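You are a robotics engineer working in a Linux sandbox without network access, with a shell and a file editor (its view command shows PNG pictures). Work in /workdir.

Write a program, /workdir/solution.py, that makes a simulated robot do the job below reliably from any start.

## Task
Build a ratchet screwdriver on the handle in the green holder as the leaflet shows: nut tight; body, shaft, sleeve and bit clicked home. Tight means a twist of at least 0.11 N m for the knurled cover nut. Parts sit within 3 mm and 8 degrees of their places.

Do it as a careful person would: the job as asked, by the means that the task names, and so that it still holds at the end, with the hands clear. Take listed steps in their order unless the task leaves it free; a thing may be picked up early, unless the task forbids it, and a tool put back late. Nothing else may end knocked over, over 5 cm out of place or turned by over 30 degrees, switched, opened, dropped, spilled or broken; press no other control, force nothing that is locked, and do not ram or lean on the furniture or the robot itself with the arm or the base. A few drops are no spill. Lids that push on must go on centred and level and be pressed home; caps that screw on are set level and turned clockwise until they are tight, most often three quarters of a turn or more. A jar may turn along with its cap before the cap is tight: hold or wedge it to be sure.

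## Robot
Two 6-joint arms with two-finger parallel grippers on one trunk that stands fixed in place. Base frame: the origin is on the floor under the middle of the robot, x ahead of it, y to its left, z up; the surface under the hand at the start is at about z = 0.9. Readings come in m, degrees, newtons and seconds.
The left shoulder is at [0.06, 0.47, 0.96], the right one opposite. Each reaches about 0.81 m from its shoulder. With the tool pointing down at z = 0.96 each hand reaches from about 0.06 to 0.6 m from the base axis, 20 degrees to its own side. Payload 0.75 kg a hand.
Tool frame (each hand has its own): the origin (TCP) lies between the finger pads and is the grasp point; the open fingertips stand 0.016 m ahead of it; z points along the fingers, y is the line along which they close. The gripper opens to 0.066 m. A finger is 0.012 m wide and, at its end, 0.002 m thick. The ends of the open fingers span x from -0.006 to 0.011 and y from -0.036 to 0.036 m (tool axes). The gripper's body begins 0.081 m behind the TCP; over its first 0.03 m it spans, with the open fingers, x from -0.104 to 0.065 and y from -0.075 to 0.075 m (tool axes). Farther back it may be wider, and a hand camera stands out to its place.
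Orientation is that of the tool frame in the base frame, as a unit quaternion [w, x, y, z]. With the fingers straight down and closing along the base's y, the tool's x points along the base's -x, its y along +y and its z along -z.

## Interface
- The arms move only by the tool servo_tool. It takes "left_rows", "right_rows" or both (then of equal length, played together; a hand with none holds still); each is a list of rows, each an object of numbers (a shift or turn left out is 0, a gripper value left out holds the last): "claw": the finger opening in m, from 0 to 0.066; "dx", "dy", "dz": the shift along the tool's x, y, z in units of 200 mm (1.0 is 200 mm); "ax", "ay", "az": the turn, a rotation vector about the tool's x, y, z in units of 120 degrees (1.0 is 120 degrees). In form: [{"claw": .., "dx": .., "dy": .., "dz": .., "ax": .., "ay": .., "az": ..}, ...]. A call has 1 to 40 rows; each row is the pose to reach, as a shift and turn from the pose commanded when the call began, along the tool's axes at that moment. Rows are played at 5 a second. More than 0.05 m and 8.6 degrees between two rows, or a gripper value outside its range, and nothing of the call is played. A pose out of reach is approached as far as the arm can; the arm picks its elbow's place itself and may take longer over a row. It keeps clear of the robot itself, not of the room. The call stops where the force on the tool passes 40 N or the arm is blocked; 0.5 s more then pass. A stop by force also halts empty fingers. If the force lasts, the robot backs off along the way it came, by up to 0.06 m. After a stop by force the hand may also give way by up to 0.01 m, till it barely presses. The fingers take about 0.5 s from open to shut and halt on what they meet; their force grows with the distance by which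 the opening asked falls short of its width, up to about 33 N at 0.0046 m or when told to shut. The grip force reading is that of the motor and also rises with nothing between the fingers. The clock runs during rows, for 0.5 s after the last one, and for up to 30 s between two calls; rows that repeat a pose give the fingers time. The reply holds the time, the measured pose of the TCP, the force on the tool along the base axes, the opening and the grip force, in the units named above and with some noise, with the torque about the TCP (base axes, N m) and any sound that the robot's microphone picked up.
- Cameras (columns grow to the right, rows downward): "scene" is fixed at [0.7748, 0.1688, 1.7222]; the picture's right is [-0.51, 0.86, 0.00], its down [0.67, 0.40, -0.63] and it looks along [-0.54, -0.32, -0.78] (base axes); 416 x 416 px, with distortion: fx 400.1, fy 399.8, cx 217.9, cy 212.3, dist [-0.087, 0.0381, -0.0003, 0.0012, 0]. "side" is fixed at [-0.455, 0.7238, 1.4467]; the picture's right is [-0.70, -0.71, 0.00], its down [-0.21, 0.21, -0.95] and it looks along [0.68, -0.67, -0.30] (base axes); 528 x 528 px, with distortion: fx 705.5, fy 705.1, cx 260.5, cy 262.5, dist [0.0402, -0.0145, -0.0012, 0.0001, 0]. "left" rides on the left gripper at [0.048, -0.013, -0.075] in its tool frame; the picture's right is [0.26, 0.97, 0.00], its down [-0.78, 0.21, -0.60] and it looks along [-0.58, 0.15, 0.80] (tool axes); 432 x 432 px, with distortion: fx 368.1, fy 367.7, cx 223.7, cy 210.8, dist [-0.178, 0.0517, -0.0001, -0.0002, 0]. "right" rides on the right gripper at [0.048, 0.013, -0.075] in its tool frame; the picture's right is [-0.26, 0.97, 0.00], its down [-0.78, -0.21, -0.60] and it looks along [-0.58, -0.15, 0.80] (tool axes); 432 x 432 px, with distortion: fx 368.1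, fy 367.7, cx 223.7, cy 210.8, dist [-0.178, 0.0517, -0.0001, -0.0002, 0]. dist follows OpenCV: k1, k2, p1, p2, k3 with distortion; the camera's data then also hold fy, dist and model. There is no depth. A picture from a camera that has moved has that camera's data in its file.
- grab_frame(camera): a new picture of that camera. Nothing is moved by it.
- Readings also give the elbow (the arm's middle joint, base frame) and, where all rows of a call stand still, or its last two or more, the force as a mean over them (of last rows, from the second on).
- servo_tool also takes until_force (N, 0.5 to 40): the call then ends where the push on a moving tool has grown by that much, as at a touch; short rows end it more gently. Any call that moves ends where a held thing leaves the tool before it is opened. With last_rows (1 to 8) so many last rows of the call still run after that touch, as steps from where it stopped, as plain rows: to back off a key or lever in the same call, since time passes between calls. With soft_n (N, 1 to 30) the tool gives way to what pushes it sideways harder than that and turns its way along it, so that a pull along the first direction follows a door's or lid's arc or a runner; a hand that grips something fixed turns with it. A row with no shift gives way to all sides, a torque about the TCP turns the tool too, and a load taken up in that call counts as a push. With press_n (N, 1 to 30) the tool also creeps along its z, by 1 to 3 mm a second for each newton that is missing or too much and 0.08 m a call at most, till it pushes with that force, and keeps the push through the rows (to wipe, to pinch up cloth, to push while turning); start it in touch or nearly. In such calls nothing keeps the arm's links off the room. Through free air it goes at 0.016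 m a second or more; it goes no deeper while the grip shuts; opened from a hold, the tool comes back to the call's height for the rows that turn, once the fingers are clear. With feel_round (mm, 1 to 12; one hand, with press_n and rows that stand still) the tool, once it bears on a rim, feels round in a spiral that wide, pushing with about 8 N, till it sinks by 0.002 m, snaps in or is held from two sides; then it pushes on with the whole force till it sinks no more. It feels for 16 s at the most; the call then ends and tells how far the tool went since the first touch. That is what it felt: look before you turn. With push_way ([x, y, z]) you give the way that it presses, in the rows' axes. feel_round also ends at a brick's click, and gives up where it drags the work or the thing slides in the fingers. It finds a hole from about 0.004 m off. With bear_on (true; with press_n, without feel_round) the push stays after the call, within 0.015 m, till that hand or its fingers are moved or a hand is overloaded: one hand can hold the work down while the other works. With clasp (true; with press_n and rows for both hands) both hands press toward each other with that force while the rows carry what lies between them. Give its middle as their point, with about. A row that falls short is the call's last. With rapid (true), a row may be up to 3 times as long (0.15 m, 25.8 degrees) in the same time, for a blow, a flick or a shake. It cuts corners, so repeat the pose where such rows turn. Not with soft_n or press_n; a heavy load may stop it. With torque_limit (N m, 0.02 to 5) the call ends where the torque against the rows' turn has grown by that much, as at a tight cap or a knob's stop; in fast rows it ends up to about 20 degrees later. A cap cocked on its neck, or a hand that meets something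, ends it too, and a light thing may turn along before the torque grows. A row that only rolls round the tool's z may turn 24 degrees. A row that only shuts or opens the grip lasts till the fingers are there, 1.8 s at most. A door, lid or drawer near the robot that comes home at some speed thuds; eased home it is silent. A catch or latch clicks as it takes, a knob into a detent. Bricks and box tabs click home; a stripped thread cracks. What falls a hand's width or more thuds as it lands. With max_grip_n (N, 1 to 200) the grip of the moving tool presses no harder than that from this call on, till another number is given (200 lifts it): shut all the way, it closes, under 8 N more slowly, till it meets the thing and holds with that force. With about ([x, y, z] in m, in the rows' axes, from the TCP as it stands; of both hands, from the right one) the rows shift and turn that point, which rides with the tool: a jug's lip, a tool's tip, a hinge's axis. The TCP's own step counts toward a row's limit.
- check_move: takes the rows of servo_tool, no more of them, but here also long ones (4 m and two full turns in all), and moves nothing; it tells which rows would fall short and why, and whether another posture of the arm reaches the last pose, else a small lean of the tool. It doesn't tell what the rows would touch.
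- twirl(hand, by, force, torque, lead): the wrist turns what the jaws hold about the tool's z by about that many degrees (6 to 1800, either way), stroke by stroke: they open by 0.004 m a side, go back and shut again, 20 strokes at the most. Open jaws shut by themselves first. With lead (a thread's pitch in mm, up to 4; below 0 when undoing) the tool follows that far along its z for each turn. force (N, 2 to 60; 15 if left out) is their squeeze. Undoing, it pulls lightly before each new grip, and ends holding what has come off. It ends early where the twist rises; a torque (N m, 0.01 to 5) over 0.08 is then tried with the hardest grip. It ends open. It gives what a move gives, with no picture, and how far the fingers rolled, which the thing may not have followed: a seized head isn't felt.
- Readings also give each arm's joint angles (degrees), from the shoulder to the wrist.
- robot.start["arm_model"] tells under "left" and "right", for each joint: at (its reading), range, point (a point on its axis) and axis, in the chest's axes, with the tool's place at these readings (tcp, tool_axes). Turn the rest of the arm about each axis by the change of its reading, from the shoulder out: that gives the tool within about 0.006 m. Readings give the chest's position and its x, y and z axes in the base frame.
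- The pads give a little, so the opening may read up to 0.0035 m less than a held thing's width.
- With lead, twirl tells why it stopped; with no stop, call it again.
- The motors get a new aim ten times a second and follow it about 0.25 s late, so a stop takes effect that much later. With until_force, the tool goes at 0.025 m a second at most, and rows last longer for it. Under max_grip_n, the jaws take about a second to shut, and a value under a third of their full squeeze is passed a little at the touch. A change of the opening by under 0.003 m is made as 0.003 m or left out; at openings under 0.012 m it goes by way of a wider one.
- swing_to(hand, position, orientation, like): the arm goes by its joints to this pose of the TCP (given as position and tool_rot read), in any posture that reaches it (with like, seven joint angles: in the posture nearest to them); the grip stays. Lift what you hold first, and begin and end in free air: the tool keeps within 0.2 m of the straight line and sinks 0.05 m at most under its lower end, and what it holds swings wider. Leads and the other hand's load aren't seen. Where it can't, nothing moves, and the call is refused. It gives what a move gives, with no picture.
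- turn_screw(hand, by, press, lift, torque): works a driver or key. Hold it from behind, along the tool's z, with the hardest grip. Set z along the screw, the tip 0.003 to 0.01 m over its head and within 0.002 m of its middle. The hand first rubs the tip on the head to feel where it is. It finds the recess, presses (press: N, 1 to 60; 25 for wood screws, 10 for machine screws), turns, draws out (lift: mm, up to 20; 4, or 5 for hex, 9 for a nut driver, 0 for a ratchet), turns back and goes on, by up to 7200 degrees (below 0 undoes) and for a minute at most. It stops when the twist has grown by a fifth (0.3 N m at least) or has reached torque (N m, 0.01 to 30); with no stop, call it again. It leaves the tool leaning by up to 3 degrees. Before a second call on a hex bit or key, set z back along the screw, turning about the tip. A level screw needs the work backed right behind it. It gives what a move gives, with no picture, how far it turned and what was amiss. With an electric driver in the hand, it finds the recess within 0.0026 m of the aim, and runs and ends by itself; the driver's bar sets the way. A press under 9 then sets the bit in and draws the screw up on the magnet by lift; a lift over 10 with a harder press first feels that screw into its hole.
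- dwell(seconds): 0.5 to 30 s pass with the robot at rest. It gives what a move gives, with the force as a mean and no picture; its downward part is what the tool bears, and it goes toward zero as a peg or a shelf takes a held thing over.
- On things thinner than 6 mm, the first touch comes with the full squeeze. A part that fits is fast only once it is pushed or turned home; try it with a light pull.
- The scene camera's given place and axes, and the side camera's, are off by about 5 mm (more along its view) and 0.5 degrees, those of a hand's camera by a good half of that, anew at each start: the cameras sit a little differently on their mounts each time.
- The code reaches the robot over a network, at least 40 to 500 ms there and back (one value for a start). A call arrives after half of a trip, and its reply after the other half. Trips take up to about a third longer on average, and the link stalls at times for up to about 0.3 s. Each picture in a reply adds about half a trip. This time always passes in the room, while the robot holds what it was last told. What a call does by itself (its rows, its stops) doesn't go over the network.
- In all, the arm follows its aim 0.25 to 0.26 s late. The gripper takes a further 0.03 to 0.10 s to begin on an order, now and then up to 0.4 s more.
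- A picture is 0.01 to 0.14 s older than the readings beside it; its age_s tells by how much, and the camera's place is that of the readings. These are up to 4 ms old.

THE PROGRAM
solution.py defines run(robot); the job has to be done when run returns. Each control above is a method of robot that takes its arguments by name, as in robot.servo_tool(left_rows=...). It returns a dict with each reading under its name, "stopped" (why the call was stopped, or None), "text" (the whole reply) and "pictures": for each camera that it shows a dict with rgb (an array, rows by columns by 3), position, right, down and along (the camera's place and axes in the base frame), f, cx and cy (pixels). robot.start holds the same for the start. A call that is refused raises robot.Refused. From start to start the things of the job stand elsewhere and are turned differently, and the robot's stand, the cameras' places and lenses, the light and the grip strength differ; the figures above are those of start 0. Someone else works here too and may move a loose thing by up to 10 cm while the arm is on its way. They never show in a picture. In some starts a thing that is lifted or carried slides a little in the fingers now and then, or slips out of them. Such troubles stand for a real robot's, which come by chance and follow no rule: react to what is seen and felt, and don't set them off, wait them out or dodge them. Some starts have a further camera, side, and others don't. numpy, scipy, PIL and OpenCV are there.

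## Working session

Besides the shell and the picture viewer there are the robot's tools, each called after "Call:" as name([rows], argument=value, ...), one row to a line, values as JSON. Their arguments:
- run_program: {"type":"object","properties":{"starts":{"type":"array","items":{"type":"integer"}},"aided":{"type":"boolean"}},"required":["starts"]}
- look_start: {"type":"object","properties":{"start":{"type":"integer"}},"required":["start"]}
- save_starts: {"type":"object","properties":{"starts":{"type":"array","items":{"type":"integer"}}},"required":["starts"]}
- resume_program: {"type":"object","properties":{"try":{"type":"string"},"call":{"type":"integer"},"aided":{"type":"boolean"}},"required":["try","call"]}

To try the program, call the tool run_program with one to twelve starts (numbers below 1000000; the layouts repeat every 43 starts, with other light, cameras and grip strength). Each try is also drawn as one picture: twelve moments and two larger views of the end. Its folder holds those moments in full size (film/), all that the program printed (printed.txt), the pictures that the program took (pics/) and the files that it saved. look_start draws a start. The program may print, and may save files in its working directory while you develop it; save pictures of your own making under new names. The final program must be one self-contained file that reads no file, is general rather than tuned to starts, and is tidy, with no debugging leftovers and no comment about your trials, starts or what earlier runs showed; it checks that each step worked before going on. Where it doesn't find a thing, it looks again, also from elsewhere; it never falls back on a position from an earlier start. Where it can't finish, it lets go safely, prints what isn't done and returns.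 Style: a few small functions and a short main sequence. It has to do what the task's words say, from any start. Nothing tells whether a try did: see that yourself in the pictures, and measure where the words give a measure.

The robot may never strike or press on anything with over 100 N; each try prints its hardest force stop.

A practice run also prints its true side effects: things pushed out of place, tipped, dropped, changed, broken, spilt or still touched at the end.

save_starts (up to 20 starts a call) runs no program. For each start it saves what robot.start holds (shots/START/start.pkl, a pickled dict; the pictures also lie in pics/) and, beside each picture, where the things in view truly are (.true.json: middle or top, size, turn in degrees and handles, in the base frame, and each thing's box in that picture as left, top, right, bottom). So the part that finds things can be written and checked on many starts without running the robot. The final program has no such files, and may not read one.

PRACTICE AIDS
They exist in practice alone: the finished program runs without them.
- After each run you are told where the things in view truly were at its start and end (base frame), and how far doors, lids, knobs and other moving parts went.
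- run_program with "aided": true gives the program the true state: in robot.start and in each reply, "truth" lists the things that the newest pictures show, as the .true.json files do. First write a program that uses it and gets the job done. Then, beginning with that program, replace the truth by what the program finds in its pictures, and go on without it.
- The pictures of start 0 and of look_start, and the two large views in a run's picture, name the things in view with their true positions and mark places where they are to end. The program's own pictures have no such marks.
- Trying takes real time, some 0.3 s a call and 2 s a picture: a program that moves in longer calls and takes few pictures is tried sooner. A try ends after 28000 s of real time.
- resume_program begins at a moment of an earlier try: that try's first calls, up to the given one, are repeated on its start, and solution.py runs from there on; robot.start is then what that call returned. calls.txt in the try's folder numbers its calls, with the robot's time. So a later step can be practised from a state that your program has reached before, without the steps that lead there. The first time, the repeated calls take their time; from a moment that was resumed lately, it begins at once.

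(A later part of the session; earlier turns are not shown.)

```bash
cd /workdir/src; cat a_geo.py b_vis.py c_mod.py
```

```text
"""Builds the ratchet screwdriver on the handle in the green holder.

Poses are 4x4 matrices in the base frame, in metres; the sizes of things are in millimetres.
"""
from collections import namedtuple
from contextlib import suppress
from copy import copy
from itertools import combinations, product

import cv2
import numpy as np
from scipy.spatial import ConvexHull
from scipy.spatial.transform import Rotation

MM, DEG = 1e-3, np.pi / 180
UNITS = np.repeat([MM, DEG], 3)
TABLE = 0.9


class Mishap(Exception):
    """A step that has not worked."""


def require(condition, trouble):
    if not condition:
        raise Mishap(trouble)


# ---------------------------------------------------------------- poses

def turn(vector):
    return cv2.Rodrigues(np.asarray(vector, float))[0]


def frame(place=(0, 0, 0), axes=np.eye(3)):
    pose = np.eye(4)
    pose[:3, :3], pose[:3, 3] = axes, place
    return pose


def shift(x=0, y=0, z=0):
    return frame(np.array([x, y, z]) * MM)


def spin(x=0, y=0, z=0):
    return frame(axes=turn(np.array([x, y, z]) * DEG))


def inv(pose):
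    return frame(-pose[:3, :3].T @ pose[:3, 3], pose[:3, :3].T)


def apply(pose, points):
    return points @ pose[:3, :3].T + pose[:3, 3]


def nudged(pose, change):
    """The pose shifted and turned about its own origin by a 6-vector in its parent's axes."""
    return frame(pose[:3, 3] + change[:3], turn(change[3:]) @ pose[:3, :3])


def change(start, end):
    return np.r_[end[:3, 3] - start[:3, 3], Rotation.from_matrix(end[:3, :3] @ start[:3, :3].T).as_rotvec()]


def between(start, end, step, angle):
    """Poses along the straight way from start to end, at most step mm and angle degrees apart."""
    whole = change(start, end)
    count = int(max(np.linalg.norm(whole[:3]) / (step * MM), np.linalg.norm(whole[3:]) / (angle * DEG))) + 1
    return [nudged(start, whole * (k + 1) / count) for k in range(count)]


def azimuth(vector):
    return np.arctan2(vector[1], vector[0]) / DEG


def upright(pose):
    return pose[2, 2] > 0.7


def turned(pose, step):
    """The pose turned about its own z in steps of so many degrees."""
    return np.array([pose @ spin(z=angle) for angle in range(0, 360, step)])


def grid(xs, ys, step, z=TABLE):
    return np.array([*product(np.arange(*xs, step * MM), np.arange(*ys, step * MM), [z])])


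# ---------------------------------------------------------------- the arms' kinematics

SHOULDER = {'left': np.array([0.06, 0.47, 0.96]), 'right': np.array([0.06, -0.47, 0.96])}
UPPER_ARM, FOREARM, WRIST_TO_TCP, ELBOW_BEND = 0.3059, 0.3, 0.1997, 11.25 * DEG
RANGES = np.array([[-170, -100, 15, -170, 0, -166], [170, 66, 173, 170, 122, 166]]) * DEG


def forward(side, q):
    waist = turn([0, 0, q[0]])
    upper, fore = waist @ turn([0, q[1] + ELBOW_BEND, 0]), waist @ turn([0, q[1] + q[2], 0])
    axes = fore @ turn([0, 0, q[3]]) @ turn([0, q[4], 0]) @ turn([0, 0, q[5]])
    return frame(SHOULDER[side] + upper[:, 2] * UPPER_ARM + fore[:, 2] * FOREARM + axes[:, 2] * WRIST_TO_TCP, axes)


def joints(side, pose):
    """The joint angles for a pose of the TCP, or for a stack of them; beyond reach, those of the stretched arm."""
    x, y, z = (pose[..., :3, 3] - pose[..., :3, 2] * WRIST_TO_TCP - SHOULDER[side]).T
    elbow = np.arccos(np.clip((x * x + y * y + z * z - UPPER_ARM ** 2 - FOREARM ** 2) / (2 * UPPER_ARM * FOREARM), -1, 1))
    waist = np.arctan2(y, x)
    upper = np.arctan2(np.hypot(x, y), z) - np.arctan2(FOREARM * np.sin(elbow), UPPER_ARM + FOREARM * np.cos(elbow))
    cw, sw, cf, sf = np.cos(waist), np.sin(waist), np.cos(upper + elbow), np.sin(upper + elbow)
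    fore = np.array([[cw * cf, sw * cf, -sf], [-sw, cw, 0 * cw], [cw * sf, sw * sf, cf]])
    w = np.einsum('ij...,kj...->ik...', fore, pose[..., :3, :3].T.copy())
    return np.array([waist, upper - ELBOW_BEND, elbow + ELBOW_BEND,
                     np.arctan2(w[1, 2], w[0, 2]), np.arccos(np.clip(w[2, 2], -1, 1)), np.arctan2(w[2, 1], -w[2, 0])]).T


def pointing(heading, lean):
    """Fingers down, leaning out along the heading by lean degrees, with the camera behind them."""
    return spin(z=heading) @ spin(y=180 - lean)


# ---------------------------------------------------------------- shapes, and fitting them to pictures

def polygon(radius, z, count=20, start=0):
    angles = start * DEG + np.arange(count) * 2 * np.pi / count
    return np.c_[radius * np.cos(angles), radius * np.sin(angles), np.full(count, z)]


def hexagon(flats, z):
    return polygon(flats / np.sqrt(3), z, 6, 30)


def oblong(x, y, z):
    return np.array([[x, y, z], [-x, y, z], [-x, -y, z], [x, -y, z]], float)


class Shape:
    """The edges of a rigid thing, the convex blocks that it fills, points on their skin and the holes in their tops."""

    def __init__(self):
        self.lines, self.rings, self.walls, self.blocks, self.holes = [], [], [], [], []
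        self.skin = np.zeros((0, 3))

    def mask(self):
        """The same without edges: it only hides other things."""
        mask = Shape()
        mask.blocks, mask.skin = self.blocks, self.skin
        return mask

    def path(self, points):
        self.lines += list(zip(points[:-1] * MM, points[1:] * MM))
        return self

    def loop(self, points):
        return self.path(np.r_[points, points[:1]])

    def ring(self, radius, z, at=(0, 0)):
        self.rings.append((radius * MM, np.array([*at, z]) * MM))
        return self

    def block(self, *points):
        hull = ConvexHull(np.vstack(points) * MM)
        self.blocks.append(np.unique(hull.equations.round(7), axis=0))
        corners = hull.points[hull.simplices]
        skin = np.linspace(corners, np.roll(corners, 1, 1), 10).reshape(-1, 3)
        self.skin = np.vstack([self.skin, hull.points, skin[np.unique(skin // (5 * MM), axis=0, return_index=True)[1]]])
        return self

    def hole(self, mouth):
        self.holes.append((ConvexHull(mouth[:, :2] * MM).equations, mouth[0, 2] * MM))
        return self

    def cylinder(self, radius, low, high):
        self.walls.append((radius * MM, low * MM, high * MM))
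        return self.block(polygon(radius, low), polygon(radius, high))

    def prism(self, low, high):
        self.lines += list(zip(low * MM, high * MM))
        return self.block(low, high)

    def edges(self, eye, step):
        """Points along the edges and the outline as seen from eye, and the edges' directions."""
        points, ways, lines = [np.zeros((0, 3))], [np.zeros((0, 3))], list(self.lines)
        for radius, low, high in self.walls:
            if radius < np.hypot(*eye[:2]):
                for a in np.arctan2(eye[1], eye[0]) + np.arccos(radius / np.hypot(*eye[:2])) * np.array([1, -1]):
                    lines.append(tuple(np.array([radius * np.cos(a), radius * np.sin(a), z]) for z in (low, high)))
        for a, b in lines:
            count = int(np.clip(np.linalg.norm(b - a) / step, 1, 60))
            points.append(a + np.outer((np.arange(count) + 0.5) / count, b - a))
            ways.append(np.tile((b - a) / np.linalg.norm(b - a), (count, 1)))
        for radius, middle in self.rings:
            circle = polygon(1, 0, int(np.clip(2 * np.pi * radius / step, 10, 72)))
            points.append(circle * radius + middle)
            ways.append(circle[:, [1, 0, 2]] * [-1, 1, 0])
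        return np.vstack(points), np.vstack(ways)

    def hides(self, eye, points, margin):
        hidden = np.zeros(len(points), bool)
        for planes in self.blocks:
            a, b = planes[:, :3] @ eye + planes[:, 3] - margin, points @ planes[:, :3].T + planes[:, 3] - margin
            cut = a / np.where(a == b, 1, a - b)
            enter, leave = np.where((a > 0) & (b <= 0), cut, 0).max(1), np.where((a <= 0) & (b > 0), cut, 1).min(1)
            hidden |= ~((a > 0) & (b > 0)).any(1) & (enter < leave)
        for sides, z in self.holes:
            mouth = points + (eye - points) * ((z - points[:, 2]) / (eye[2] - points[:, 2]))[:, None]
            inside = [(p[:, :2] @ sides[:, :2].T + sides[:, 2]).max(1) < 0.1 * MM for p in (points, mouth)]
            hidden &= ~((points[:, 2] < z) & inside[0] & inside[1] & (eye[2] > z))
        return hidden

    def distance(self, points):
        """Roughly how far outside the shape each point lies."""
        return np.min([(points @ planes[:, :3].T + planes[:, 3]).max(1) for planes in self.blocks], axis=0)


class Picture:
    def __init__(self, data):
        self.rgb, self.size = data['rgb'], len(data['rgb'])
        self.lens = np.array([[data['f'], 0, data['cx']], [0, data['fy'], data['cy']], [0, 0, 1]])
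        self.distortion = np.asarray(data['dist'], float)
        axes = np.array([data['right'], data['down'], data['along']]).T
        self.pose = frame(data['position'], Rotation.from_matrix(axes).as_matrix())
        self.smooth = cv2.GaussianBlur(self.rgb.astype(np.float32) + 25, (0, 0), 0.7)
        self.free, self.maps = np.ones((self.size, self.size), bool), {}

    def pixels(self, points):
        x, y = (points[..., k] / np.maximum(points[..., 2], 1e-3) for k in (0, 1))
        k1, k2, p1, p2, _ = self.distortion
        r2 = np.minimum(x * x + y * y, 2)
        gain = 1 + r2 * (k1 + r2 * k2)
        gain += 2 * (p1 * y + p2 * x)
        return np.stack([x * gain + p2 * r2, y * gain + p1 * r2], -1) * self.lens.diagonal()[:2] + self.lens[:2, 2]

    def rays(self, pixels):
        flat = cv2.undistortPointsIter(np.asarray(pixels, float).reshape(-1, 1, 2), self.lens, self.distortion,
                                       None, None, (3, 20, 1e-6))[:, 0]
        return np.c_[flat, np.ones(len(flat))]

    def colours(self, pixels):
        pixels = pixels.astype(np.float32)
        return cv2.remap(self.smooth, pixels[..., 0], pixels[..., 1], cv2.INTER_LINEAR, borderMode=cv2.BORDER_REPLICATE)

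    def outline(self, shapes, spacing=4):
        """The edge points in view of [(shape, pose in the camera)]: owners, places, pixels and normals."""
        found = []
        for k, (shape, pose) in enumerate(shapes):
            eye = inv(pose)[:3, 3]
            points, ways = shape.edges(eye, spacing * np.linalg.norm(eye) / self.lens[0, 0])
            placed = apply(pose, points)
            pixels = self.pixels(placed)
            along = self.pixels(apply(pose, points + ways * 1e-4)) - pixels
            length = np.linalg.norm(along, axis=1) + 1e-9
            ok = (pixels > 3).all(1) & (pixels < self.size - 4).all(1) & (length * placed[:, 2] > 2.5e-5 * self.lens[0, 0])
            ok &= placed[:, 2] > 0.02
            for other, where in shapes:
                if ok.any():
                    margin = -0.2 * MM if other.lines or other.rings else 0.8 * MM
                    ok[ok] = ~other.hides(inv(where)[:3, 3], apply(inv(where), placed[ok]), margin)
            found.append((np.full(ok.sum(), k), placed[ok], pixels[ok], (along[:, ::-1] * [1, -1] / length[:, None])[ok]))
        return [np.concatenate(column) for column in zip(*found)]

    def cover(self, shapes):
        """Leaves what [(shape, pose in the camera)] fill out of the ratings."""
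        cells = np.mgrid[1:self.size:3, 1:self.size:3].T
        far, taken = self.rays(cells) * 3, False
        for shape, pose in shapes:
            taken |= shape.hides(inv(pose)[:3, 3], apply(inv(pose), far), 1.2 * MM)
        taken = cv2.resize(np.float32(taken).reshape(cells.shape[:2]), self.free.shape)
        self.free, self.maps = self.free & (taken == 0), {}

    def shows(self, pixels):
        """Which of the pixels lie in the picture and aren't covered."""
        cells = np.clip(pixels + 1.5, 0, self.size + 1).astype(int)
        return np.pad(self.free, 1)[cells[..., 1], cells[..., 0]]

    def stands_out(self, inner, outer):
        """For rows of inner and outer pixels: up to 1, how far the inner alone differ from the outer ones' usual colour."""
        hidden = [np.repeat(~self.shows(pixels)[..., None], 3, -1) for pixels in (inner, outer)]
        colours = [np.ma.array(np.log(self.colours(pixels)), mask=mask) for pixels, mask in zip((inner, outer), hidden)]
        ground, shares = np.ma.median(colours[1], axis=1, keepdims=True), []
        for ratio in (colour - ground for colour in colours):
            difference = np.sqrt(0.08 * ratio.mean(2) ** 2 + 3 * ratio.var(2))
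            shares.append((difference ** 2 / (difference ** 2 + 0.06 ** 2)).mean(1).filled(0))
        return (shares[0] - shares[1]) * (hidden[1].mean((1, 2)) < 0.6)

    def rate(self, pixels, normals, blur):
        """How well each set of pixels lies on edges with these normals, give or take blur pixels."""
        if blur not in self.maps:
            light = cv2.GaussianBlur(np.log(self.smooth), (0, 0), 0.3 + blur / 6)
            gx, gy, maps = cv2.Sobel(light, -1, 1, 0) / 8, cv2.Sobel(light, -1, 0, 1) / 8, []
            for c, s, _ in polygon(1, 0, 16)[:8]:
                edge = np.maximum(np.linalg.norm(gx * c + gy * s, axis=2) - np.linalg.norm(gx * s - gy * c, axis=2), 0)
                edge = cv2.dilate(np.float32(edge / (edge + 0.04) * self.free), np.ones((blur // 2 * 2 + 1,) * 2))
                edge = cv2.GaussianBlur(edge, (0, 0), blur * 0.6) - 0.7 * cv2.GaussianBlur(edge, (0, 0), 4 + 2 * blur)
                maps.append(np.pad(edge * self.free, 1))
            self.maps[blur] = np.array(maps)
        ways = np.round(np.arctan2(normals[:, 1], normals[:, 0]) * 8 / np.pi).astype(int) % 8
        cells = np.clip(pixels + 1.5, 0, self.size + 1).astype(int)
        return self.maps[blur][ways, cells[..., 1], cells[..., 0]].sum(-1) / (len(ways) + 10)

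    def steps(self, pixels, normals, reach):
        """The offsets along the normals of the four strongest colour steps near each pixel, and their trust."""
        offsets = np.arange(-reach - 1.5, reach + 1.6, 0.5)
        line = pixels[:, None] + normals[:, None] * offsets[None, :, None]
        profile = sum(self.colours(line + normals[:, None, ::-1] * [k, -k]) for k in (-1.2, 0, 1.2)) / 3
        rise, level = profile[:, 2:] - profile[:, :-2], profile[:, 1:-1]
        light = rise.sum(2) / level.sum(2)
        power = np.sqrt(light ** 2 + 2 * ((rise / level - light[..., None]) ** 2).sum(2))
        slope = power * level.mean(2)
        a, b, c = slope[:, :-2], slope[:, 1:-1], slope[:, 2:]
        peaks = np.where((b > a) & (b >= c), power[:, 1:-1], 0)
        places = offsets[2:-2] + np.clip(0.25 * (a - c) / np.minimum(a - 2 * b + c, -1e-9), -1, 1)
        best = np.argsort(-peaks, 1)[:, :4]
        places, peaks = np.take_along_axis(places, best, 1), np.take_along_axis(peaks, best, 1)
        return places, peaks ** 2 / (peaks ** 2 + 0.03 ** 2) * np.sqrt(peaks / (peaks[:, :1] + 1e-9))


def linearised(picture, scene, z):
    """The outline of scene(z): owners, pixels, normals, and how the pixels move with z."""
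    shapes = scene(z)
    owners, placed, pixels, normals = picture.outline(shapes)
    slopes = []
    for unit in np.eye(len(z)):
        moves = np.array([pose @ inv(old) for (_, pose), (_, old) in zip(scene(z + 1e-3 * unit), shapes)])[owners]
        slopes.append((picture.pixels(np.einsum('nij,nj->ni', moves[:, :3, :3], placed) + moves[:, :3, 3]) - pixels) / 1e-3)
    return owners, pixels, normals, np.array(slopes)


def guesses(picture, scene, count):
    """Likely values of z, by rating random ones on ever sharper edges and breeding from the best."""
    _, pixels, normals, slopes = linearised(picture, scene, np.zeros(count))
    if len(pixels) < 8:
        return []
    few, random = slice(0, None, len(pixels) // 200 + 1), np.random.default_rng(0)
    pixels, normals, slopes = pixels[few], normals[few], slopes[:, few]
    scatter = np.median(np.linalg.norm(slopes, axis=(0, 2))) + 0.1
    best, noise = np.zeros((1, count)), 1.2
    for blur in [blur for blur in (12, 7, 4, 2) if blur <= max(scatter, 2)]:
        for _ in range(2):
            z = best[random.integers(len(best), size=1500)] + random.normal(0, noise, (1500, count))
            rates = picture.rate(pixels + np.tensordot(z, slopes, 1), normals, blur) - 0.002 * (z ** 2).sum(1)
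            best, noise = z[np.argsort(-rates)[:30]], min(noise * 0.7, 1.2 * blur / scatter)
    return [best[0]]


def refined(picture, scene, z):
    """Lays the outline of scene(z) on the nearest edges. Returns a score, z, the points' owners and their match."""
    for reach in (7, 4, 2.5):
        owners, pixels, normals, slopes = linearised(picture, scene, z)
        if len(owners) < 8:
            return 0, z, owners, np.zeros(len(owners))
        places, trust = picture.steps(pixels, normals, reach)
        slopes, step = (slopes * normals).sum(2).T, np.zeros(len(z))
        for width in np.geomspace(reach * 0.6, max(0.6, reach * 0.2), 10):
            misses = places - (slopes @ step)[:, None]
            match = trust * np.exp(-0.5 * (misses / width) ** 2)
            weights = match / (match.sum(1, keepdims=True) + 0.2) / max(1.0, width * 1.5) ** 2
            normal = slopes.T @ (slopes * weights.sum(1)[:, None]) + np.eye(len(z))
            step += np.linalg.solve(normal, slopes.T @ (weights * misses).sum(1) - z - step)
        z = z + step
    return (match.max(1).sum() - z @ z / 2) / (len(match) + 5), z, owners, match.max(1)


def fit(picture, scene, spread):
    """Adjusts x, expected near 0 within spread, till the [(shape, pose)] of scene(x) lie on the picture's edges.

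    Returns a score, x, and for each edge point its shape's index and how well it is matched."""
    def scaled(z):
        return scene(z * spread)

    starts = [np.zeros(len(spread))] + guesses(picture, scaled, len(spread))
    score, z, owners, match = max((refined(picture, scaled, z) for z in starts), key=lambda result: result[0])
    return score, z * spread, owners, match


def search(picture, view, shapes, attitudes, spots, blur):
    """The poses, best first, in which a group of [(shape, pose)] suits the picture: these attitudes on these spots."""
    spots, found = spots[picture.shows(picture.pixels(apply(view, spots)))], []
    tiles = np.round(spots / (0.25 * (inv(view)[2, 3] - TABLE))) @ [1, 100, 0]
    for tile in (spots[tiles == number] for number in np.unique(tiles)):
        for attitude in attitudes:
            base = view @ frame(tile.mean(0)) @ attitude
            _, placed, _, normals = picture.outline([(shape, base @ pose) for shape, pose in shapes], 2 * blur)
            rates = picture.rate(picture.pixels(placed + (tile - tile.mean(0))[:, None] @ view[:3, :3].T), normals, blur)
            found.append((rates.max(), frame(tile[rates.argmax()]) @ attitude))
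    return [pose for _, pose in sorted(found, key=lambda entry: -entry[0])]


def specks(picture, view, spots, size):
    """The few spots on which something of about this size seems to lie."""
    spots = spots[::len(spots) // 30000 + 1]
    inner, outer = (picture.pixels(apply(view, spots[:, None] + polygon(radius, height, count) * MM))
                    for radius, height, count in ((1.5, 2.5, 5), (0.6 * size + 4, 0, 16)))
    rates, found = picture.stands_out(inner, outer) if len(spots) else np.zeros(0), []
    while len(found) < 5 and rates.max(initial=0) > 0.15:
        found.append(spots[rates.argmax()])
        rates[np.linalg.norm(spots - found[-1], axis=1) < 0.7 * size * MM] = 0
    return found


def distinctness(picture, points):
    """How well the figure of these points, given in the camera, stands out from what is round it."""
    pixels = picture.pixels(points)
    hull = ConvexHull(pixels)
    corners = pixels[hull.vertices]
    rim = np.linspace(corners, np.roll(corners, 1, 0), 8).reshape(-1, 2)
    outward = hull.equations[(rim @ hull.equations[:, :2].T + hull.equations[:, 2]).argmax(1), :2]
    inner = 0.8 * pixels + 0.2 * pixels.mean(0)
    return picture.stands_out(inner[None], (rim + outward * (3 + 0.6 / points[:, 2].mean()))[None])[0]


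# ---------------------------------------------------------------- the things

def body_shape():
    shape = Shape().prism(hexagon(12.7, 1), hexagon(12.7, 20)).cylinder(17.3, 20, 23.1).cylinder(15.3, 23.1, 43.2)
    shape.ring(17.3, 20).ring(17.3, 23.1).ring(15.3, 43.2).ring(14.45, 44).block(polygon(14.4, 44), polygon(14.4, 40))
    slot = np.array([[4.35, 7, 44], [4.35, 12.85, 44], [-4.35, 12.85, 44], [-4.35, 7, 44]])
    for side in ([1, 1, 1], [-1, -1, 1]):
        shape.path(slot * side).path(polygon(8.3, 44, 36, -55)[:12] * side).path(polygon(7.4, 43.1, 36, -50)[:11] * side)
    return shape.hole(polygon(8.3, 44))


def board_shape():
    return Shape().loop(oblong(62, 140, 0)).ring(3.87, 0, SPARE_HOLE).block(oblong(62, 140, 0), oblong(62, 140, -25))


def holder_shape():
    shape = Shape().loop(oblong(37.55, 49.45, 7.8)).block(oblong(37.5, 49.5, 0), oblong(37.5, 49.5, 7.8))
    shape.cylinder(26.7, 7.8, 63.6).ring(26.7, 7.8).ring(26.7, 63.6).ring(20.35, 63.6)
    return shape.ring(4.1, 11.8, (0, 38.7)).ring(4.1, 11.8, (0, -38.7))


def handle_shape():
    shape = Shape().ring(17.0, 107).loop(hexagon(13.1, 105.5)).hole(polygon(9, 107))
    return shape.block(polygon(14, 47), polygon(14, 99)).block(polygon(17, 101), polygon(17, 107))


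def leaflet_shape():
    sheet = np.array([[-95, 210, 6], [-95, -210, 6], [56, -210, 265], [56, 210, 265]], float)
    return Shape().loop(sheet).loop(oblong(96, 210, 2)).block(sheet, oblong(96, 210, 1))


def finger_shape():
    """The finger on the tool's +y side, shut."""
    near, far, thick = np.array([8.8, 0, 16.15]), np.array([-1, -0.1, 15.9]), np.array([0, 1.58, 0])
    inner, back, outer = np.array([18.7, 5.66, -36]), np.array([-22.95, 6, -45]), np.array([18.26, 23.36, -32])
    shape = Shape().path(np.array([inner, near, far, back])).path(np.array([near + thick, outer]))
    shape.block(near, far, near + thick, far + thick, inner, back, outer, [-19, 25, -45])
    return shape.block([(x, y, z) for x, z in ((21, -38), (33, -50), (33, -70), (0, -70), (0, -38)) for y in (5, 50)])


def gripper_shape():
    """The rail, the two cameras and the wrist."""
    shape = Shape()
    for x, length, width, front, back in ((0, 32, 75, -72, -102), (48, 18, 24, -68, -95),
                                          (-65, 40, 24, -81, -128), (0, 36, 36, -100, -230)):
        shape.block(oblong(length, width, front) + [x, 0, 0], oblong(length, width, back) + [x, 0, 0])
    return shape


FINGER, GRIPPER, FOREARM_SHAPE = finger_shape(), gripper_shape(), Shape().block(polygon(37, 0, 8), polygon(37, -300, 8))
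TIP = shift(3.9, 0, 16)

SHAPES = {
    'body': body_shape(),
    'bush': Shape().cylinder(7, 0.3, 11.7).ring(7, 0.3).ring(6.65, 12).ring(4.9, 12).ring(4.33, 11).hole(polygon(4.9, 12)),
    'pawl': Shape().prism(oblong(4, 2.5, 1), oblong(4, 2.5, 26)).loop(oblong(4, 2.5, 26)),
    'gear': Shape().cylinder(4, 0.8, 9).cylinder(6.95, 9, 17).cylinder(5.56, 17, 30.7).ring(6.95, 9).ring(6.95, 17)
    .ring(5.15, 31).loop(hexagon(6.6, 29.9)).hole(polygon(4.8, 31)),
    'collar': Shape().cylinder(19, 0, 13).ring(19, 0).ring(19, 13).ring(16.6, 13).ring(15.72, 11.9).ring(15.72, 0.8)
    .hole(polygon(16.6, 13)),
    'nut': Shape().cylinder(19.4, 0, 15).ring(19.4, 0).ring(18.74, 18).ring(7.07, 18).ring(6.1, 16.85).ring(16.3, 0)
    .block(polygon(18.7, 18), polygon(18.7, 14)).hole(polygon(7.07, 18)),
    'shaft': Shape().prism(hexagon(6.35, 1), hexagon(6.35, 12)).cylinder(5.5, 12, 14.5).cylinder(4, 14.5, 58.4)
    .cylinder(5.3, 60, 73.2).ring(5.5, 12).ring(4, 58.4).ring(3.85, 74).ring(3.2, 73.5).hole(polygon(4.4, 74)),
    'magnet': Shape().cylinder(2.95, 0.6, 13.4).ring(2.95, 13.3),
    'sleeve': Shape().cylinder(7.5, 0.3, 28.5).ring(7.5, 0.3).ring(7.5, 28.5).ring(6.3, 30).loop(hexagon(6.6, 29))
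    .ring(5.6, 0).hole(polygon(4.8, 30)),
    'bit': Shape().prism(hexagon(6.35, 0.5), hexagon(6.35, 14.5)).loop(hexagon(6.35, 0.3)).cylinder(2.85, 14.5, 20)
    .prism(polygon(2.85, 20, 4), polygon(0.7, 24.7, 4)),
}

# rack: its place on the board; seat: its place on the host; symmetry: degrees after which it fits again;
# grip, width, step: the height at which it is held, its width from there up, and the degrees between ways to hold it;
# mouth, depth: how far above the seat its foot meets the host, and where it is let go; push: the opening to click it with
Kind = namedtuple('Kind', 'name rack host seat symmetry height grip width step mouth depth push')
KINDS = [
    Kind('body', (30, 100, -20), 'handle', (0, 0, 87), 180, 44, 32, 30.6, 15, 20, 2, 21),
    Kind('bush', (-30, 110, 0), 'body', (0, 0, 24), 30, 12, 6, 14, 15, 20, 16, None),
    Kind('pawl 1', (-30, 65, -9), 'body', (0, 10, 24), 180, 27, 16, 5, 180, 20, 7, None),
    Kind('pawl 2', (-30, 20, -9), 'body', (0, -10, 24), 180, 27, 16, 5, 180, 20, 7, None),
    Kind('gear', (30, 40, -9), 'body', (0, 0, 27), 60, 31, 22, 11.1, 15, 15, 4, None),
    Kind('collar', (30, -58, 0), 'body', (0, 0, 23.1), 360, 13, 3.5, 38, 15, 20, 0, None),
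    Kind('nut', (30, -116, 0), 'body', (0, 0, 38), 30, 18, 5, 38.8, 15, 12, 4, None),
    Kind('shaft', (30, -10, -12), 'gear', (0, 0, 19), 60, 74, 28, 10.6, 15, 12, 3, 0),
    Kind('magnet', (-30, -25, -4), 'shaft', (0, 0, 65), 30, 14, 7.5, 5.9, 15, 9, 3, None),
    Kind('sleeve', (-30, -70, 0), 'shaft', (0, 0, 62), 60, 30, 18, 15, 15, 12, 2, 0),
    Kind('bit', None, 'sleeve', (0, 0, 17), 60, 25, 12, 6.35, 60, 13, 6, 14),
]
SPARE_HOLE = (-30, -115)
HOLES = np.array([kind.rack[:2] for kind in KINDS if kind.rack and kind.rack[2]] + [SPARE_HOLE])
```

```bash
cd /workdir/src; cat d_hand.py e_bench.py f_plan.py
```

```text
# ---------------------------------------------------------------- the hands

PLAY = np.array([0.11, 1.0, 0.42, 0.17, 0.3, 0.17]) * DEG
STIFFNESS = np.array([2.4, 2.65, 4.5, 0.9, 1.5, 0.15]) / DEG


class Hand:
    """One arm: its readings, corrected by what its camera has seen, and moves that allow for the joints' friction."""

    def __init__(self, robot, side):
        self.robot, self.side, self.reply = robot, side, robot.start
        self.aim, self.clicked = self.reading(), False
        self.offsets, self.checked, self.memory = np.zeros(6), None, []
        self.sag, self.play = np.array([0, 1.25, 0.25, 0, 0.1, 0]) * DEG, PLAY.copy()
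        across = 1 if side == 'right' else -1
        self.rest = frame([0.28, -0.45 * across, 1.18]) @ pointing(0, 0)
        self.mount = shift(48.25, 12.8 * across, -74.3) @ spin(z=-165.16 * across) @ spin(y=36.65) @ spin(z=-90)
        self.mount = self.mount @ nudged(np.eye(4), self.mount_error())

    def mount_error(self):
        """How the camera sits on its mount, by the fingers in its first picture."""
        return fit(Picture(self.reply['pictures'][self.side]),
                   lambda x: self.fingers(inv(self.mount @ nudged(np.eye(4), x)), self.width(), FINGER),
                   np.array([2, 2, 4, 0.25, 0.25, 0.25]) * UNITS)[1]

    def read(self, name):
        return self.reply[f'{self.side}_{name}']

    def reading(self):
        return frame(self.read('position'), Rotation.from_quat(np.roll(self.read('tool_rot'), -1)).as_matrix())

    def width(self):
        return self.read('gripper_width') / MM

    def angles(self):
        return joints(self.side, self.reading())

    def pose(self):
        return forward(self.side, self.angles() + self.offsets)

    def correct(self, pose):
        """Takes this, which the camera has shown, for its true pose."""
        self.offsets, self.checked = joints(self.side, pose) - self.angles(), self.angles()
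        self.memory.append((self.checked, self.offsets))

    def recall(self, pose):
        """Takes up the correction from the posture that was most like that of this pose."""
        if self.memory:
            self.offsets = min(self.memory, key=lambda entry: abs(entry[0] - joints(self.side, pose)).sum())[1]

    def resting(self):
        return np.linalg.norm((self.pose() - self.rest)[:3, 3]) < 0.06

    def doubt(self):
        """By how many mm and degrees its pose may be off, after the way it has come since its camera checked it."""
        if self.checked is None:
            return np.repeat([6, 3], 3)
        return np.repeat([1, 0.3], 3) * min(0.5 + 0.04 * abs(self.angles() - self.checked).sum() / DEG, 4)

    def fingers(self, tool, opening, shape=FINGER.mask()):
        return [(shape, tool @ frame([0, side * opening * MM / 2, 0], np.diag([1, side, 1]))) for side in (1, -1)]

    def limbs(self, tool, opening):
        pitch, roll = joints(self.side, tool)[4:] / DEG
        wrist = tool @ frame([0, 0, -WRIST_TO_TCP]) @ spin(z=-roll) @ spin(y=-pitch)
        return self.fingers(tool, opening) + [(GRIPPER, tool), (FOREARM_SHAPE, wrist)]

    def levers(self, point):
        """How far a point of the tool moves for each joint's turn."""
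        q = self.angles() + self.offsets
        return np.array([(forward(self.side, q + 1e-5 * unit) - forward(self.side, q)) @ point[:, 3] / 1e-5
                         for unit in np.eye(6)])[:, :3]

    def snap(self):
        return Picture(self.robot.grab_frame(camera=self.side)['pictures'][self.side])

    def send(self, aims, opening=None, lag=30, **options):
        """Plays poses as rows; the arm has to end within lag mm of them."""
        for first in range(0, len(aims), 40):
            rows = []
            for aim in aims[first:first + 40]:
                amounts = change(np.eye(4), inv(self.aim) @ aim) / np.repeat([0.2, 120 * DEG], 3)
                rows.append(dict(zip(('dx', 'dy', 'dz', 'ax', 'ay', 'az'), map(float, amounts))))
                if opening is not None:
                    rows[-1]['claw'] = float(min(opening, 66) * MM)
            self.reply = self.robot.servo_tool(**{f'{self.side}_rows': rows}, **options)
            self.clicked |= 'snap' in self.reply['text']
            held = forward(self.side, self.angles() - self.sag)
            trouble = self.reply['stopped'] or np.linalg.norm(held[:3, 3] - aim[:3, 3]) > lag * MM and 'the arm is held back'
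            self.aim = held if trouble else aim
            require(not trouble, trouble)

    def swing(self, pose):
        """Through free air to a pose; this also makes sure where the arm is told to be."""
        rotation = np.roll(Rotation.from_matrix(pose[:3, :3]).as_quat(), 1)
        like = np.insert(joints(self.side, pose) / DEG, 2, 0)
        self.reply = self.robot.swing_to(hand=self.side, position=pose[:3, 3].tolist(), orientation=rotation.tolist(),
                                         like=like.tolist())
        self.aim = pose

    def grip(self, opening, force=200):
        self.send([self.aim] * 2, opening, max_grip_n=force)
        return self.width()

    def drive(self, goals, opening=None, learn=True):
        """Through joint angles: each joint is led by its play in the way it turns, and at the end eased again."""
        ways = np.clip(np.diff([self.angles(), *goals], axis=0) / (0.03 * DEG), -1, 1)
        for k in range(1, len(ways)):
            ways[k] = np.where(ways[k] == 0, ways[k - 1], ways[k])
        aims = [goal - self.sag + way * self.play for goal, way in zip(goals, ways)]
        aims = [forward(self.side, q) for q in aims + [aims[-1]] * 2 + [goals[-1] - self.sag]]
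        self.send([aim for pair in zip([self.aim] + aims, aims) for aim in between(*pair, 48, 8.4)], opening)
        if learn:
            miss = np.clip(self.angles() - goals[-1], -1.5 * DEG, 1.5 * DEG)
            lesson = np.array([0.2, 0.5, 0.25, 0.2, 0.25, 0.2]) * miss * (abs(ways[-1]) == 1)
            self.sag += 0.55 * lesson
            self.play = np.clip(self.play - 0.45 * lesson * ways[-1], 0.5 * PLAY, 1.7 * PLAY)

    def way(self, poses, step):
        """Poses along straight ways from here through the given ones, turning as the joints would."""
        way = []
        for start, end in zip((self.pose(), *poses), poses):
            first, last = joints(self.side, start), joints(self.side, end)
            count = int(max(np.linalg.norm(end[:3, 3] - start[:3, 3]) / MM, 4 * abs(last - first).max() / DEG) / step) + 1
            for place, q in zip(np.linspace(start[:3, 3], end[:3, 3], count + 1)[1:], np.linspace(first, last, count + 1)[1:]):
                way.append(forward(self.side, np.clip(joints(self.side, frame(place, forward(self.side, q)[:3, :3])), *RANGES)))
        return np.array(way)

    def move(self, *poses, step=20, opening=None, learn=True):
        self.drive(joints(self.side, self.way(poses, step)) - self.offsets, opening, learn)

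    def rise(self, height):
        self.move(shift(z=height) @ self.pose(), step=5)

    def finest_joints(self, point):
        """The shoulder, for the height, and the two joints that move a point of the tool sideways most finely."""
        levers = self.levers(point)
        lengths = np.linalg.norm(levers, axis=1) + 1e-6
        coarseness = PLAY * lengths / MM + 0.08 / lengths
        return max(([1, *pair] for pair in combinations((0, 2, 3, 4), 2)),
                   key=lambda trio: abs(np.linalg.det(levers[trio])) / lengths[trio].prod() / coarseness[trio[1:]].sum())

    def settle(self, goal, point, within, slack=1):
        """Brings a point of the tool to its goal: within so many mm sideways, and slack mm in height.

        The joints stick and slip, so the last bit is tried with few of them, from a run-up, till it fits."""
        for count in range(20):
            trio, miss = self.finest_joints(point), change(self.pose() @ point, goal @ point)
            per_mm = MM / np.linalg.norm(self.levers(point)[trio], axis=1)
            misses = np.linalg.solve(self.levers(point)[trio].T, miss[:3]) / per_mm
            needed = abs(misses) > np.array([slack, within, within]) * max(1, count / 10)
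            if (abs(misses) > [5, 3, 3]).any() or np.linalg.norm(miss[3:]) > 1.3 * DEG:
                self.move(goal)
            elif needed.any():
                run_up = -np.sign(misses) * [0, 2.4, 2.4] * (abs(misses) < 1.4)
                self.drive([self.angles() + step * needed * per_mm @ np.eye(6)[trio] for step in (run_up, run_up, misses)])
            else:
                break

    def above(self, goal, point):
        return (self.pose() @ point - goal @ point)[2, 3] / MM

    def dip(self, goal, point):
        """Down by the shoulder alone, so that no other joint slips, to the goal's height or till held up."""
        per_mm = np.eye(6)[1] * MM / np.linalg.norm(self.levers(point)[1])
        for extra in (0, 1.5, 3):
            rest = self.above(goal, point)
            if rest > 0.5:
                self.drive([self.angles() + per_mm * (rest + extra) * share for share in (0.3, 0.6, 1)], learn=False)

    def touch(self, point):
        """Down in short steps till held up."""
        for _ in range(8):
            self.dip(goal := shift(z=-3) @ self.pose(), point)
            if self.above(goal, point) > 1.8:
                break

    def enter(self, goal, point):
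        """Lines up a point of the tool so that the shoulder alone takes it through its goal, and does so."""
        per_mm = np.eye(6)[1] * MM / np.linalg.norm(self.levers(point)[1])
        self.settle(forward(self.side, joints(self.side, goal) - 4 * per_mm), point, 0.3, 2)
        self.dip(shift(z=-2) @ goal, point)

    def sink(self, goal, point):
        """Straight down in short stages to the goal or till held up."""
        extra = 0
        while (rest := self.above(goal, point)) > 0.8 and extra < 7:
            self.move(shift(z=max(rest - 5, 0) - extra) @ goal, step=2, learn=False)
            extra = 0 if rest - self.above(goal, point) > 1 else extra + 2.5

    def press(self, point, force):
        """Pushes straight down with a point of the tool, each joint led by its share of the load, and eases again."""
        load = -self.levers(point)[:, 2] * force / STIFFNESS + np.eye(6)[1] * self.play
        for shares in ((0.2, 0.4, 0.6, 0.8, 1, 1, 1, 1), (0.6, 0.3, 0)):
            self.send([forward(self.side, self.angles() - self.sag + load * share) for share in shares], lag=150)


# ---------------------------------------------------------------- what is known of the bench

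class Thing:
    """Something rigid, whose pose is kept relative to what carries it."""

    def __init__(self, name, shape, parent=None, local=np.eye(4), kind=None):
        self.name, self.shape, self.parent, self.local, self.kind = name, shape, parent, local, kind
        self.known, self.misfits, self.width = False, 0, 0

    def pose(self):
        return self.parent.pose() @ self.local if self.parent else self.local

    def root(self):
        return self.parent.root() if isinstance(self.parent, Thing) else self

    def points(self):
        return apply(self.pose(), self.shape.skin)

    def put(self, parent, pose):
        self.parent, self.local = parent, inv(parent.pose()) @ pose if parent else pose


class Bench:
    def __init__(self, robot):
        self.robot, self.left, self.right = robot, Hand(robot, 'left'), Hand(robot, 'right')
        self.hands = self.right, self.left
        self.board, self.holder = Thing('board', board_shape()), Thing('holder', holder_shape())
        self.leaflet = Thing('leaflet', leaflet_shape())
        self.handle = Thing('handle', handle_shape(), self.holder, shift(z=8))
        self.parts = [Thing(kind.name, SHAPES[kind.name.split()[0]], kind.rack and self.board, shift(*kind.rack or ()), kind)
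                      for kind in KINDS]
        self.things = [self.board, self.holder, self.leaflet, self.handle, *self.parts]

    def known(self, but=None):
        return [thing for thing in self.things if thing.known and thing is not but]

    def host(self, part):
        return next(thing for thing in self.things if thing.name == part.kind.host)

    def seat(self, part):
        return self.host(part).pose() @ shift(*part.kind.seat)

    def finished(self, but):
        """A copy with the other parts on their seats."""
        later = copy(self)
        later.things = [copy(thing) if thing.kind and thing is not but else thing for thing in self.things]
        for part in later.known(but):
            if part.kind:
                part.parent, part.local = later.host(part), shift(*part.kind.seat)
        return later

    def load(self, hand):
        return next((part for part in self.parts if part.parent is hand), None)

    def on_board(self, points):
        """How many mm inside the board's outline the points lie."""
        return (np.array([62, 140]) - abs(apply(inv(self.board.pose()), points)[..., :2]) / MM).min(-1)

    def footing(self, pose):
        """What carries a loose part in this pose: the board, or else nothing."""
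        return self.board if pose[2, 3] > TABLE + 0.02 and self.on_board(pose[:3, 3]) > -10 else None

    def off_holes(self, points):
        """How many mm from the nearest of the board's holes the points lie."""
        return np.linalg.norm(apply(inv(self.board.pose()), points)[:, None, :2] / MM - HOLES, axis=2).min(1)

    def ground(self, points):
        """The spots under these points: on the board, on the holder's foot or on the table."""
        on_foot = (abs(apply(inv(self.holder.pose()), points)[:, :2]) < [37.5 * MM, 49.5 * MM]).all(1)
        return np.c_[points[:, :2], np.where(self.on_board(points) > 0, self.board.pose()[2, 3], TABLE + 7.8 * MM * on_foot)]


class Obstacles:
    """Things that the hands have to keep clear of."""

    def __init__(self, things):
        self.shapes = [(thing.shape, thing.pose()) for thing in things]
        self.large = [(shape, inv(pose)) for shape, pose in self.shapes if np.ptp(shape.skin, axis=0).max() > 0.09]
        self.points, self.rooms = np.vstack([np.zeros((0, 3)), *(thing.points() for thing in things)]), {}

    def room(self, hand, tool, opening, load=None):
        """The gap in mm between them and the hand with its load, less an allowance that grows away from the fingertips."""
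        def least(gaps, points):
            allowance = np.minimum(0.06 * np.linalg.norm(points - (tool @ TIP)[:3, 3], axis=1), 10 * MM)
            return (gaps - allowance).min(initial=1) / MM

        key = hand.side, opening, (tool.round(5) + 0).tobytes()
        if key not in self.rooms:
            limbs = hand.limbs(tool, opening) + ([(load.shape, tool @ load.local)] if load else [])
            own = np.vstack([apply(pose, shape.skin) for shape, pose in limbs])
            gaps = [least(own[:, 2] - TABLE, own)] + [least(shape.distance(apply(back, own)), own) for shape, back in self.large]
            for shape, pose in limbs:
                local = apply(inv(pose), self.points)
                near = ((local > shape.skin.min(0) - 0.03) & (local < shape.skin.max(0) + 0.03)).all(1)
                gaps.append(least(shape.distance(local[near]), self.points[near]))
            self.rooms[key] = min(gaps)
        return self.rooms[key]

    def near(self, pose):
        """Their points near a pose, other than those of the board."""
        return self.points[(abs(self.points - pose[:3, 3]).max(1) < 0.09) & (abs(self.points[:, 2] - TABLE - 0.025) > 1e-4)]

    def seen(self, hand, tool, points, opening=66):
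        """Which of the points the hand's camera would see."""
        camera = tool @ hand.mount
        local = apply(inv(camera), points)
        seen = abs(local[:, :2]).max(1) < 0.52 * local[:, 2]
        for shape, pose in self.shapes + hand.fingers(tool, opening):
            seen[seen] = ~shape.hides((inv(pose) @ camera)[:3, 3], apply(inv(pose), points[seen]), -0.2 * MM)
        return seen


# ---------------------------------------------------------------- planning

# picks, holds: the tool's poses in the part's frame, before and after the fingers have shut and so turned the part square
Grasps = namedtuple('Grasps', 'picks holds widths costs')
# onward: for a stand, [(hand, grasps with the cost of the rest of the way, obstacles)]
Place = namedtuple('Place', 'parent poses mouth depth onward', defaults=(0, 0, ()))
Move = namedtuple('Move', 'cost hand pick hold width place target', defaults=[None] * 6)
RELAY = 50
CORNERS = np.c_[np.r_[oblong(0, 24, -81) - [105, 0, 0], oblong(66, 24, -68), oblong(32, 75, -72)] * MM, np.ones(12)].T


def strain(hand, tools):
    """How awkward the poses are for the arm and its camera; 1000 and more is too awkward."""
    _, shoulder, elbow, twist, pitch, roll = joints(hand.side, shift(z=25) @ tools).T / DEG
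    beyond = np.max([33 - elbow, elbow - 165, shoulder - 62, 20 - pitch, pitch - 120, abs(roll) - 158, abs(twist) - 150,
                     8 - ((tools[..., 2, :] @ CORNERS).min(-1).T - TABLE) / MM, 100 * tools[..., 2, 2].T + 30], axis=0)
    view = np.arccos(-(tools @ hand.mount)[..., 2, 2].T) / DEG
    return (np.maximum(0, 62 - elbow) + 0.05 * abs(roll) + 0.1 * abs(twist) + 0.4 * abs(view - 45)
            + 0.5 * np.maximum(0, view - 58) + 2 * np.maximum(0, beyond + 10) + 1000 * (beyond > 0)).T


def crowding(room):
    return 8 * max(0, 2.5 - room) + 1000 * (room < -0.8)


def lying(part):
    """The part's pose as it lies along x, with its middle over the origin."""
    roll = -azimuth(part.local[2]) if isinstance(part.parent, Hand) else 90 * part.name.startswith('pawl')
    pose = spin(y=90 + 5.5 * (part.name == 'body')) @ shift(z=-part.kind.height / 2) @ spin(z=roll)
    return frame([0, 0, -apply(pose, part.shape.skin)[:, 2].min()]) @ pose


def grasps(part, pose):
    """The ways to take the part as it stands, lies or stands on its head in this pose."""
    kind, high, sites = part.kind, 0.72 * part.kind.height, []
    if abs(pose[2, 2]) > 0.7:
        level = shift(z=kind.grip) if upright(pose) else shift(z=high) @ spin(x=180)
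        sites = [(site, site, kind.width, 0) for site in turned(pose @ level, kind.step)]
    else:
        width, middle, floor = max(kind.width, 7.5), kind.height / 2, apply(pose, part.shape.skin)[:, 2].min()
        holds = [(kind.grip, 0, 0, 0, width, 0), (high, 0, 0, 0, width, 10)]
        holds += [(middle, skew, 0, 0, width * 1.1 + 0.25 * abs(skew), 30 + abs(skew)) for skew in (-35, -18, 18, 35)]
        holds += [(middle, 90, 90, aside, kind.height, 30 + 4 * abs(aside)) for aside in (-2.5, 0, 2.5) if kind.height < 32]
        for (along, before, after, aside, across, cost), heading, side in product(holds, (0, 180), (0, 15, -15)):
            site = frame((pose @ shift(z=along))[:3, 3]) @ spin(z=azimuth(pose[:, 2]) + heading)
            sink = min((site[2, 3] - floor) / MM - 1.2 - abs(side) / 12, 3)
            sites.append((*(site @ spin(z=skew) @ shift(x=aside, z=-sink) @ spin(x=side) for skew in (before, after)),
                          across, cost + abs(side)))
    leans = np.array([pointing(0, lean) @ inv(TIP @ shift(x=np.clip(lean / 10, -4.5, 4.5))) for lean in range(-50, 61, 5)])
    return Grasps(*(np.vstack([inv(pose) @ site[k] @ leans for site in sites]) for k in (0, 1)),
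                  *(np.repeat([site[k] for site in sites], len(leans)) for k in (2, 3)))


def only(ways, chosen):
    return Grasps(*(column[chosen] for column in ways))


def square(ways):
    """Those of the ways in which the fingers close straight across the part's axis."""
    return only(ways, abs(ways.picks[:, 2, 1]) < 0.1)


def watchful(hand, ways):
    """Those of the ways in which the camera sees, from aslant above, the spot under the part's foot."""
    eyes = ways.holds @ hand.mount
    spot = np.linalg.inv(eyes) @ [0, 0, -8 * MM, 1]
    return square(only(ways, (abs(spot[:, 1]) < 0.52 * spot[:, 2]) & (eyes[:, 2, 2] > -0.9) & (ways.holds[:, 2, 2] < -0.8)))


def costs(hand, ways, poses):
    return ways.costs + strain(hand, poses[:, None] @ ways.holds)


def usable(hand, ways, poses, obstacles, gap):
    """Those of the ways that suit the part in one of these poses, with what that costs added."""
    table = ways.costs + strain(hand, poses[:, None] @ ways.picks)
    for row, k in np.argwhere(table < 1000):
        table[row, k] += crowding(obstacles.room(hand, poses[row] @ ways.picks[k], ways.widths[k] + gap))
    return only(ways._replace(costs=table.min(0)), table.min(0) < 1000)


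def rests(place):
    """For each pose of a place, a column of the least that the way on from there can cost."""
    tables = [RELAY + costs(hand, ways, place.poses) for hand, ways, _ in place.onward]
    return np.hstack(tables or [np.zeros((len(place.poses), 1))]).min(1, initial=1000, keepdims=True)


def easiest(hand, ways, place, obstacles, limit=1000):
    """The easiest of the ways to hold the part at the place; it has no hand if none costs less than the limit."""
    poses, rest, best = shift(z=place.depth) @ place.poses, rests(place), Move(limit)
    if rest.min(initial=1000) + ways.costs.min(initial=1000) >= limit:
        return best
    table = costs(hand, ways, poses) + rest
    for count, (row, k) in enumerate(zip(*np.unravel_index(np.argsort(table, axis=None)[:4000], table.shape))):
        if table[row, k] + 0.1 * count >= best.cost:
            break
        cost = table[row, k] + crowding(obstacles.room(hand, poses[row] @ ways.holds[k], ways.widths[k] + 6))
        if cost < best.cost and place.onward:
            cost += RELAY - rest[row, 0] + min(easiest(other, next_ways, Place(None, place.poses[[row]]), later).cost
                                               for other, next_ways, later in place.onward)
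        if cost < best.cost:
            best = Move(cost, hand, ways.picks[k], ways.holds[k], ways.widths[k], place, place.poses[row])
    return best


def stand(bench, part, attitude, obstacles):
    """The free places round the holder and on the board where the part can be set down in this attitude."""
    (x, y), poses = bench.holder.pose()[:2, 3], [np.zeros((0, 4, 4))]
    spots = bench.ground(grid((x - 0.085, x + 0.05), (y - 0.15, 0.12), 20))
    for spot, turning in product(spots, turned(np.eye(4), 20) @ attitude):
        pose = frame(spot) @ turning
        points = apply(pose, part.shape.skin)
        foot = points[points[:, 2] < spot[2] + 2 * MM]
        if (min(bench.on_board(foot).min(), bench.off_holes(foot).min() - 4) > 5 if bench.footing(pose)
                else bench.on_board(points).max() < -10):
            if part.shape.distance(apply(inv(pose), obstacles.near(pose))).min(initial=1) > 8 * MM:
                poses.append(pose[None])
    return Place(None, np.vstack(poses))


def spare_hole(bench):
    return Place(bench.board, turned(bench.board.pose() @ shift(*SPARE_HOLE, -8), 30), 8, 2)


def next_move(bench, part, later=None):
    """The easiest move of the part to its seat, or else to a stand from which it gets there, now or on the later bench.

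    Parts go to their seats from upright; what lies is stood up first, and what stands on its head is laid down before that."""
    kind, source, later, right = part.kind, part.pose(), later or bench, bench.right
    now, then = Obstacles(bench.known(but=part)), Obstacles(later.known(but=part))
    seat = Place(bench.host(part), turned(later.seat(part), kind.symmetry), kind.mouth, kind.depth)
    moves = [easiest(right, usable(right, watchful(right, grasps(part, source)), source[None], then, 9), seat, then)]
    if moves[0].cost < RELAY + 10:
        return moves[0]
    last = usable(right, watchful(right, grasps(part, np.eye(4))), shift(z=kind.depth) @ seat.poses, then, 6)
    standing = spare_hole(bench) if kind.name == 'shaft' else stand(bench, part, np.eye(4), now)
    standing, raising = standing._replace(onward=[(right, last, then)]), square(grasps(part, lying(part)))
    onward = [(hand, raising._replace(costs=(costs(hand, raising, standing.poses) + rests(standing)).min(0, initial=1000)), then)
              for hand in bench.hands]
    ways = {hand: usable(hand, grasps(part, source), source[None], now, 9) for hand in bench.hands}
    for place, hand in product((standing, stand(bench, part, lying(part), now)._replace(onward=onward)), bench.hands):
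        moves.append(easiest(hand, ways[hand], place, now, min(move.cost for move in moves)))
    return min(moves, key=lambda move: move.cost)


def within_reach(hand, pose, elbow=31):
    """The pose, drawn toward the shoulder as far as the arm needs to reach it."""
    while joints(hand.side, pose)[2] < elbow * DEG:
        pose = frame(0.01 * (SHOULDER[hand.side] - pose[:3, 3]) * [1, 1, 0.3]) @ pose
    return pose


def route(hand, goal, opening, obstacles, load):
    """The poses of a way to the goal that leads up, across and down, as low as the obstacles allow."""
    start, best = hand.pose(), (-np.inf, None)
    for rise, back in sorted(product((0, 25, 50, 90, 140, 200), (0, 60, 130)), key=sum):
        height = max(start[2, 3], goal[2, 3]) + rise * MM
        poses = [within_reach(hand, frame([-back * MM, 0, height - end[2, 3]]) @ end) for end in (start, goal)]
        poses.append(within_reach(hand, goal, 25))
        way = hand.way(poses, 25)
        room = min((obstacles.room(hand, tool, opening, load) for tool in way
                    if min(np.linalg.norm((tool - end)[:3, 3]) for end in (start, goal)) > 0.015), default=20)
        if room > best[0] + 2 and abs(np.diff(joints(hand.side, way), axis=0)).max() < 30 * DEG:
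            best = room, poses
        if best[0] > 14:
            break
    require(best[0] > 0, 'the way is blocked')
    return best[1]


def vantage(bench, points, distance, leans, obstacles):
    """The hand and the pose from which its camera sees most of the points, from above and from this distance."""
    best = 1000, None, None
    for hand in bench.hands:
        back = frame(-(hand.mount @ frame([0, 0, distance]))[:3, 3])
        tools = np.array([frame(points.mean(0)) @ pointing(heading, lean) @ back
                          for heading in np.arange(0, 360, 20) + np.random.uniform(20) for lean in leans])
        for cost, tool in sorted(zip(strain(hand, tools), tools), key=lambda option: option[0]):
            if cost < best[0]:
                cost += 200 * (1 - obstacles.seen(hand, tool, points).mean())
            if cost < best[0] and obstacles.room(hand, tool, 66) > 70 * distance:
                best = cost, hand, tool
    return best[1:]
```

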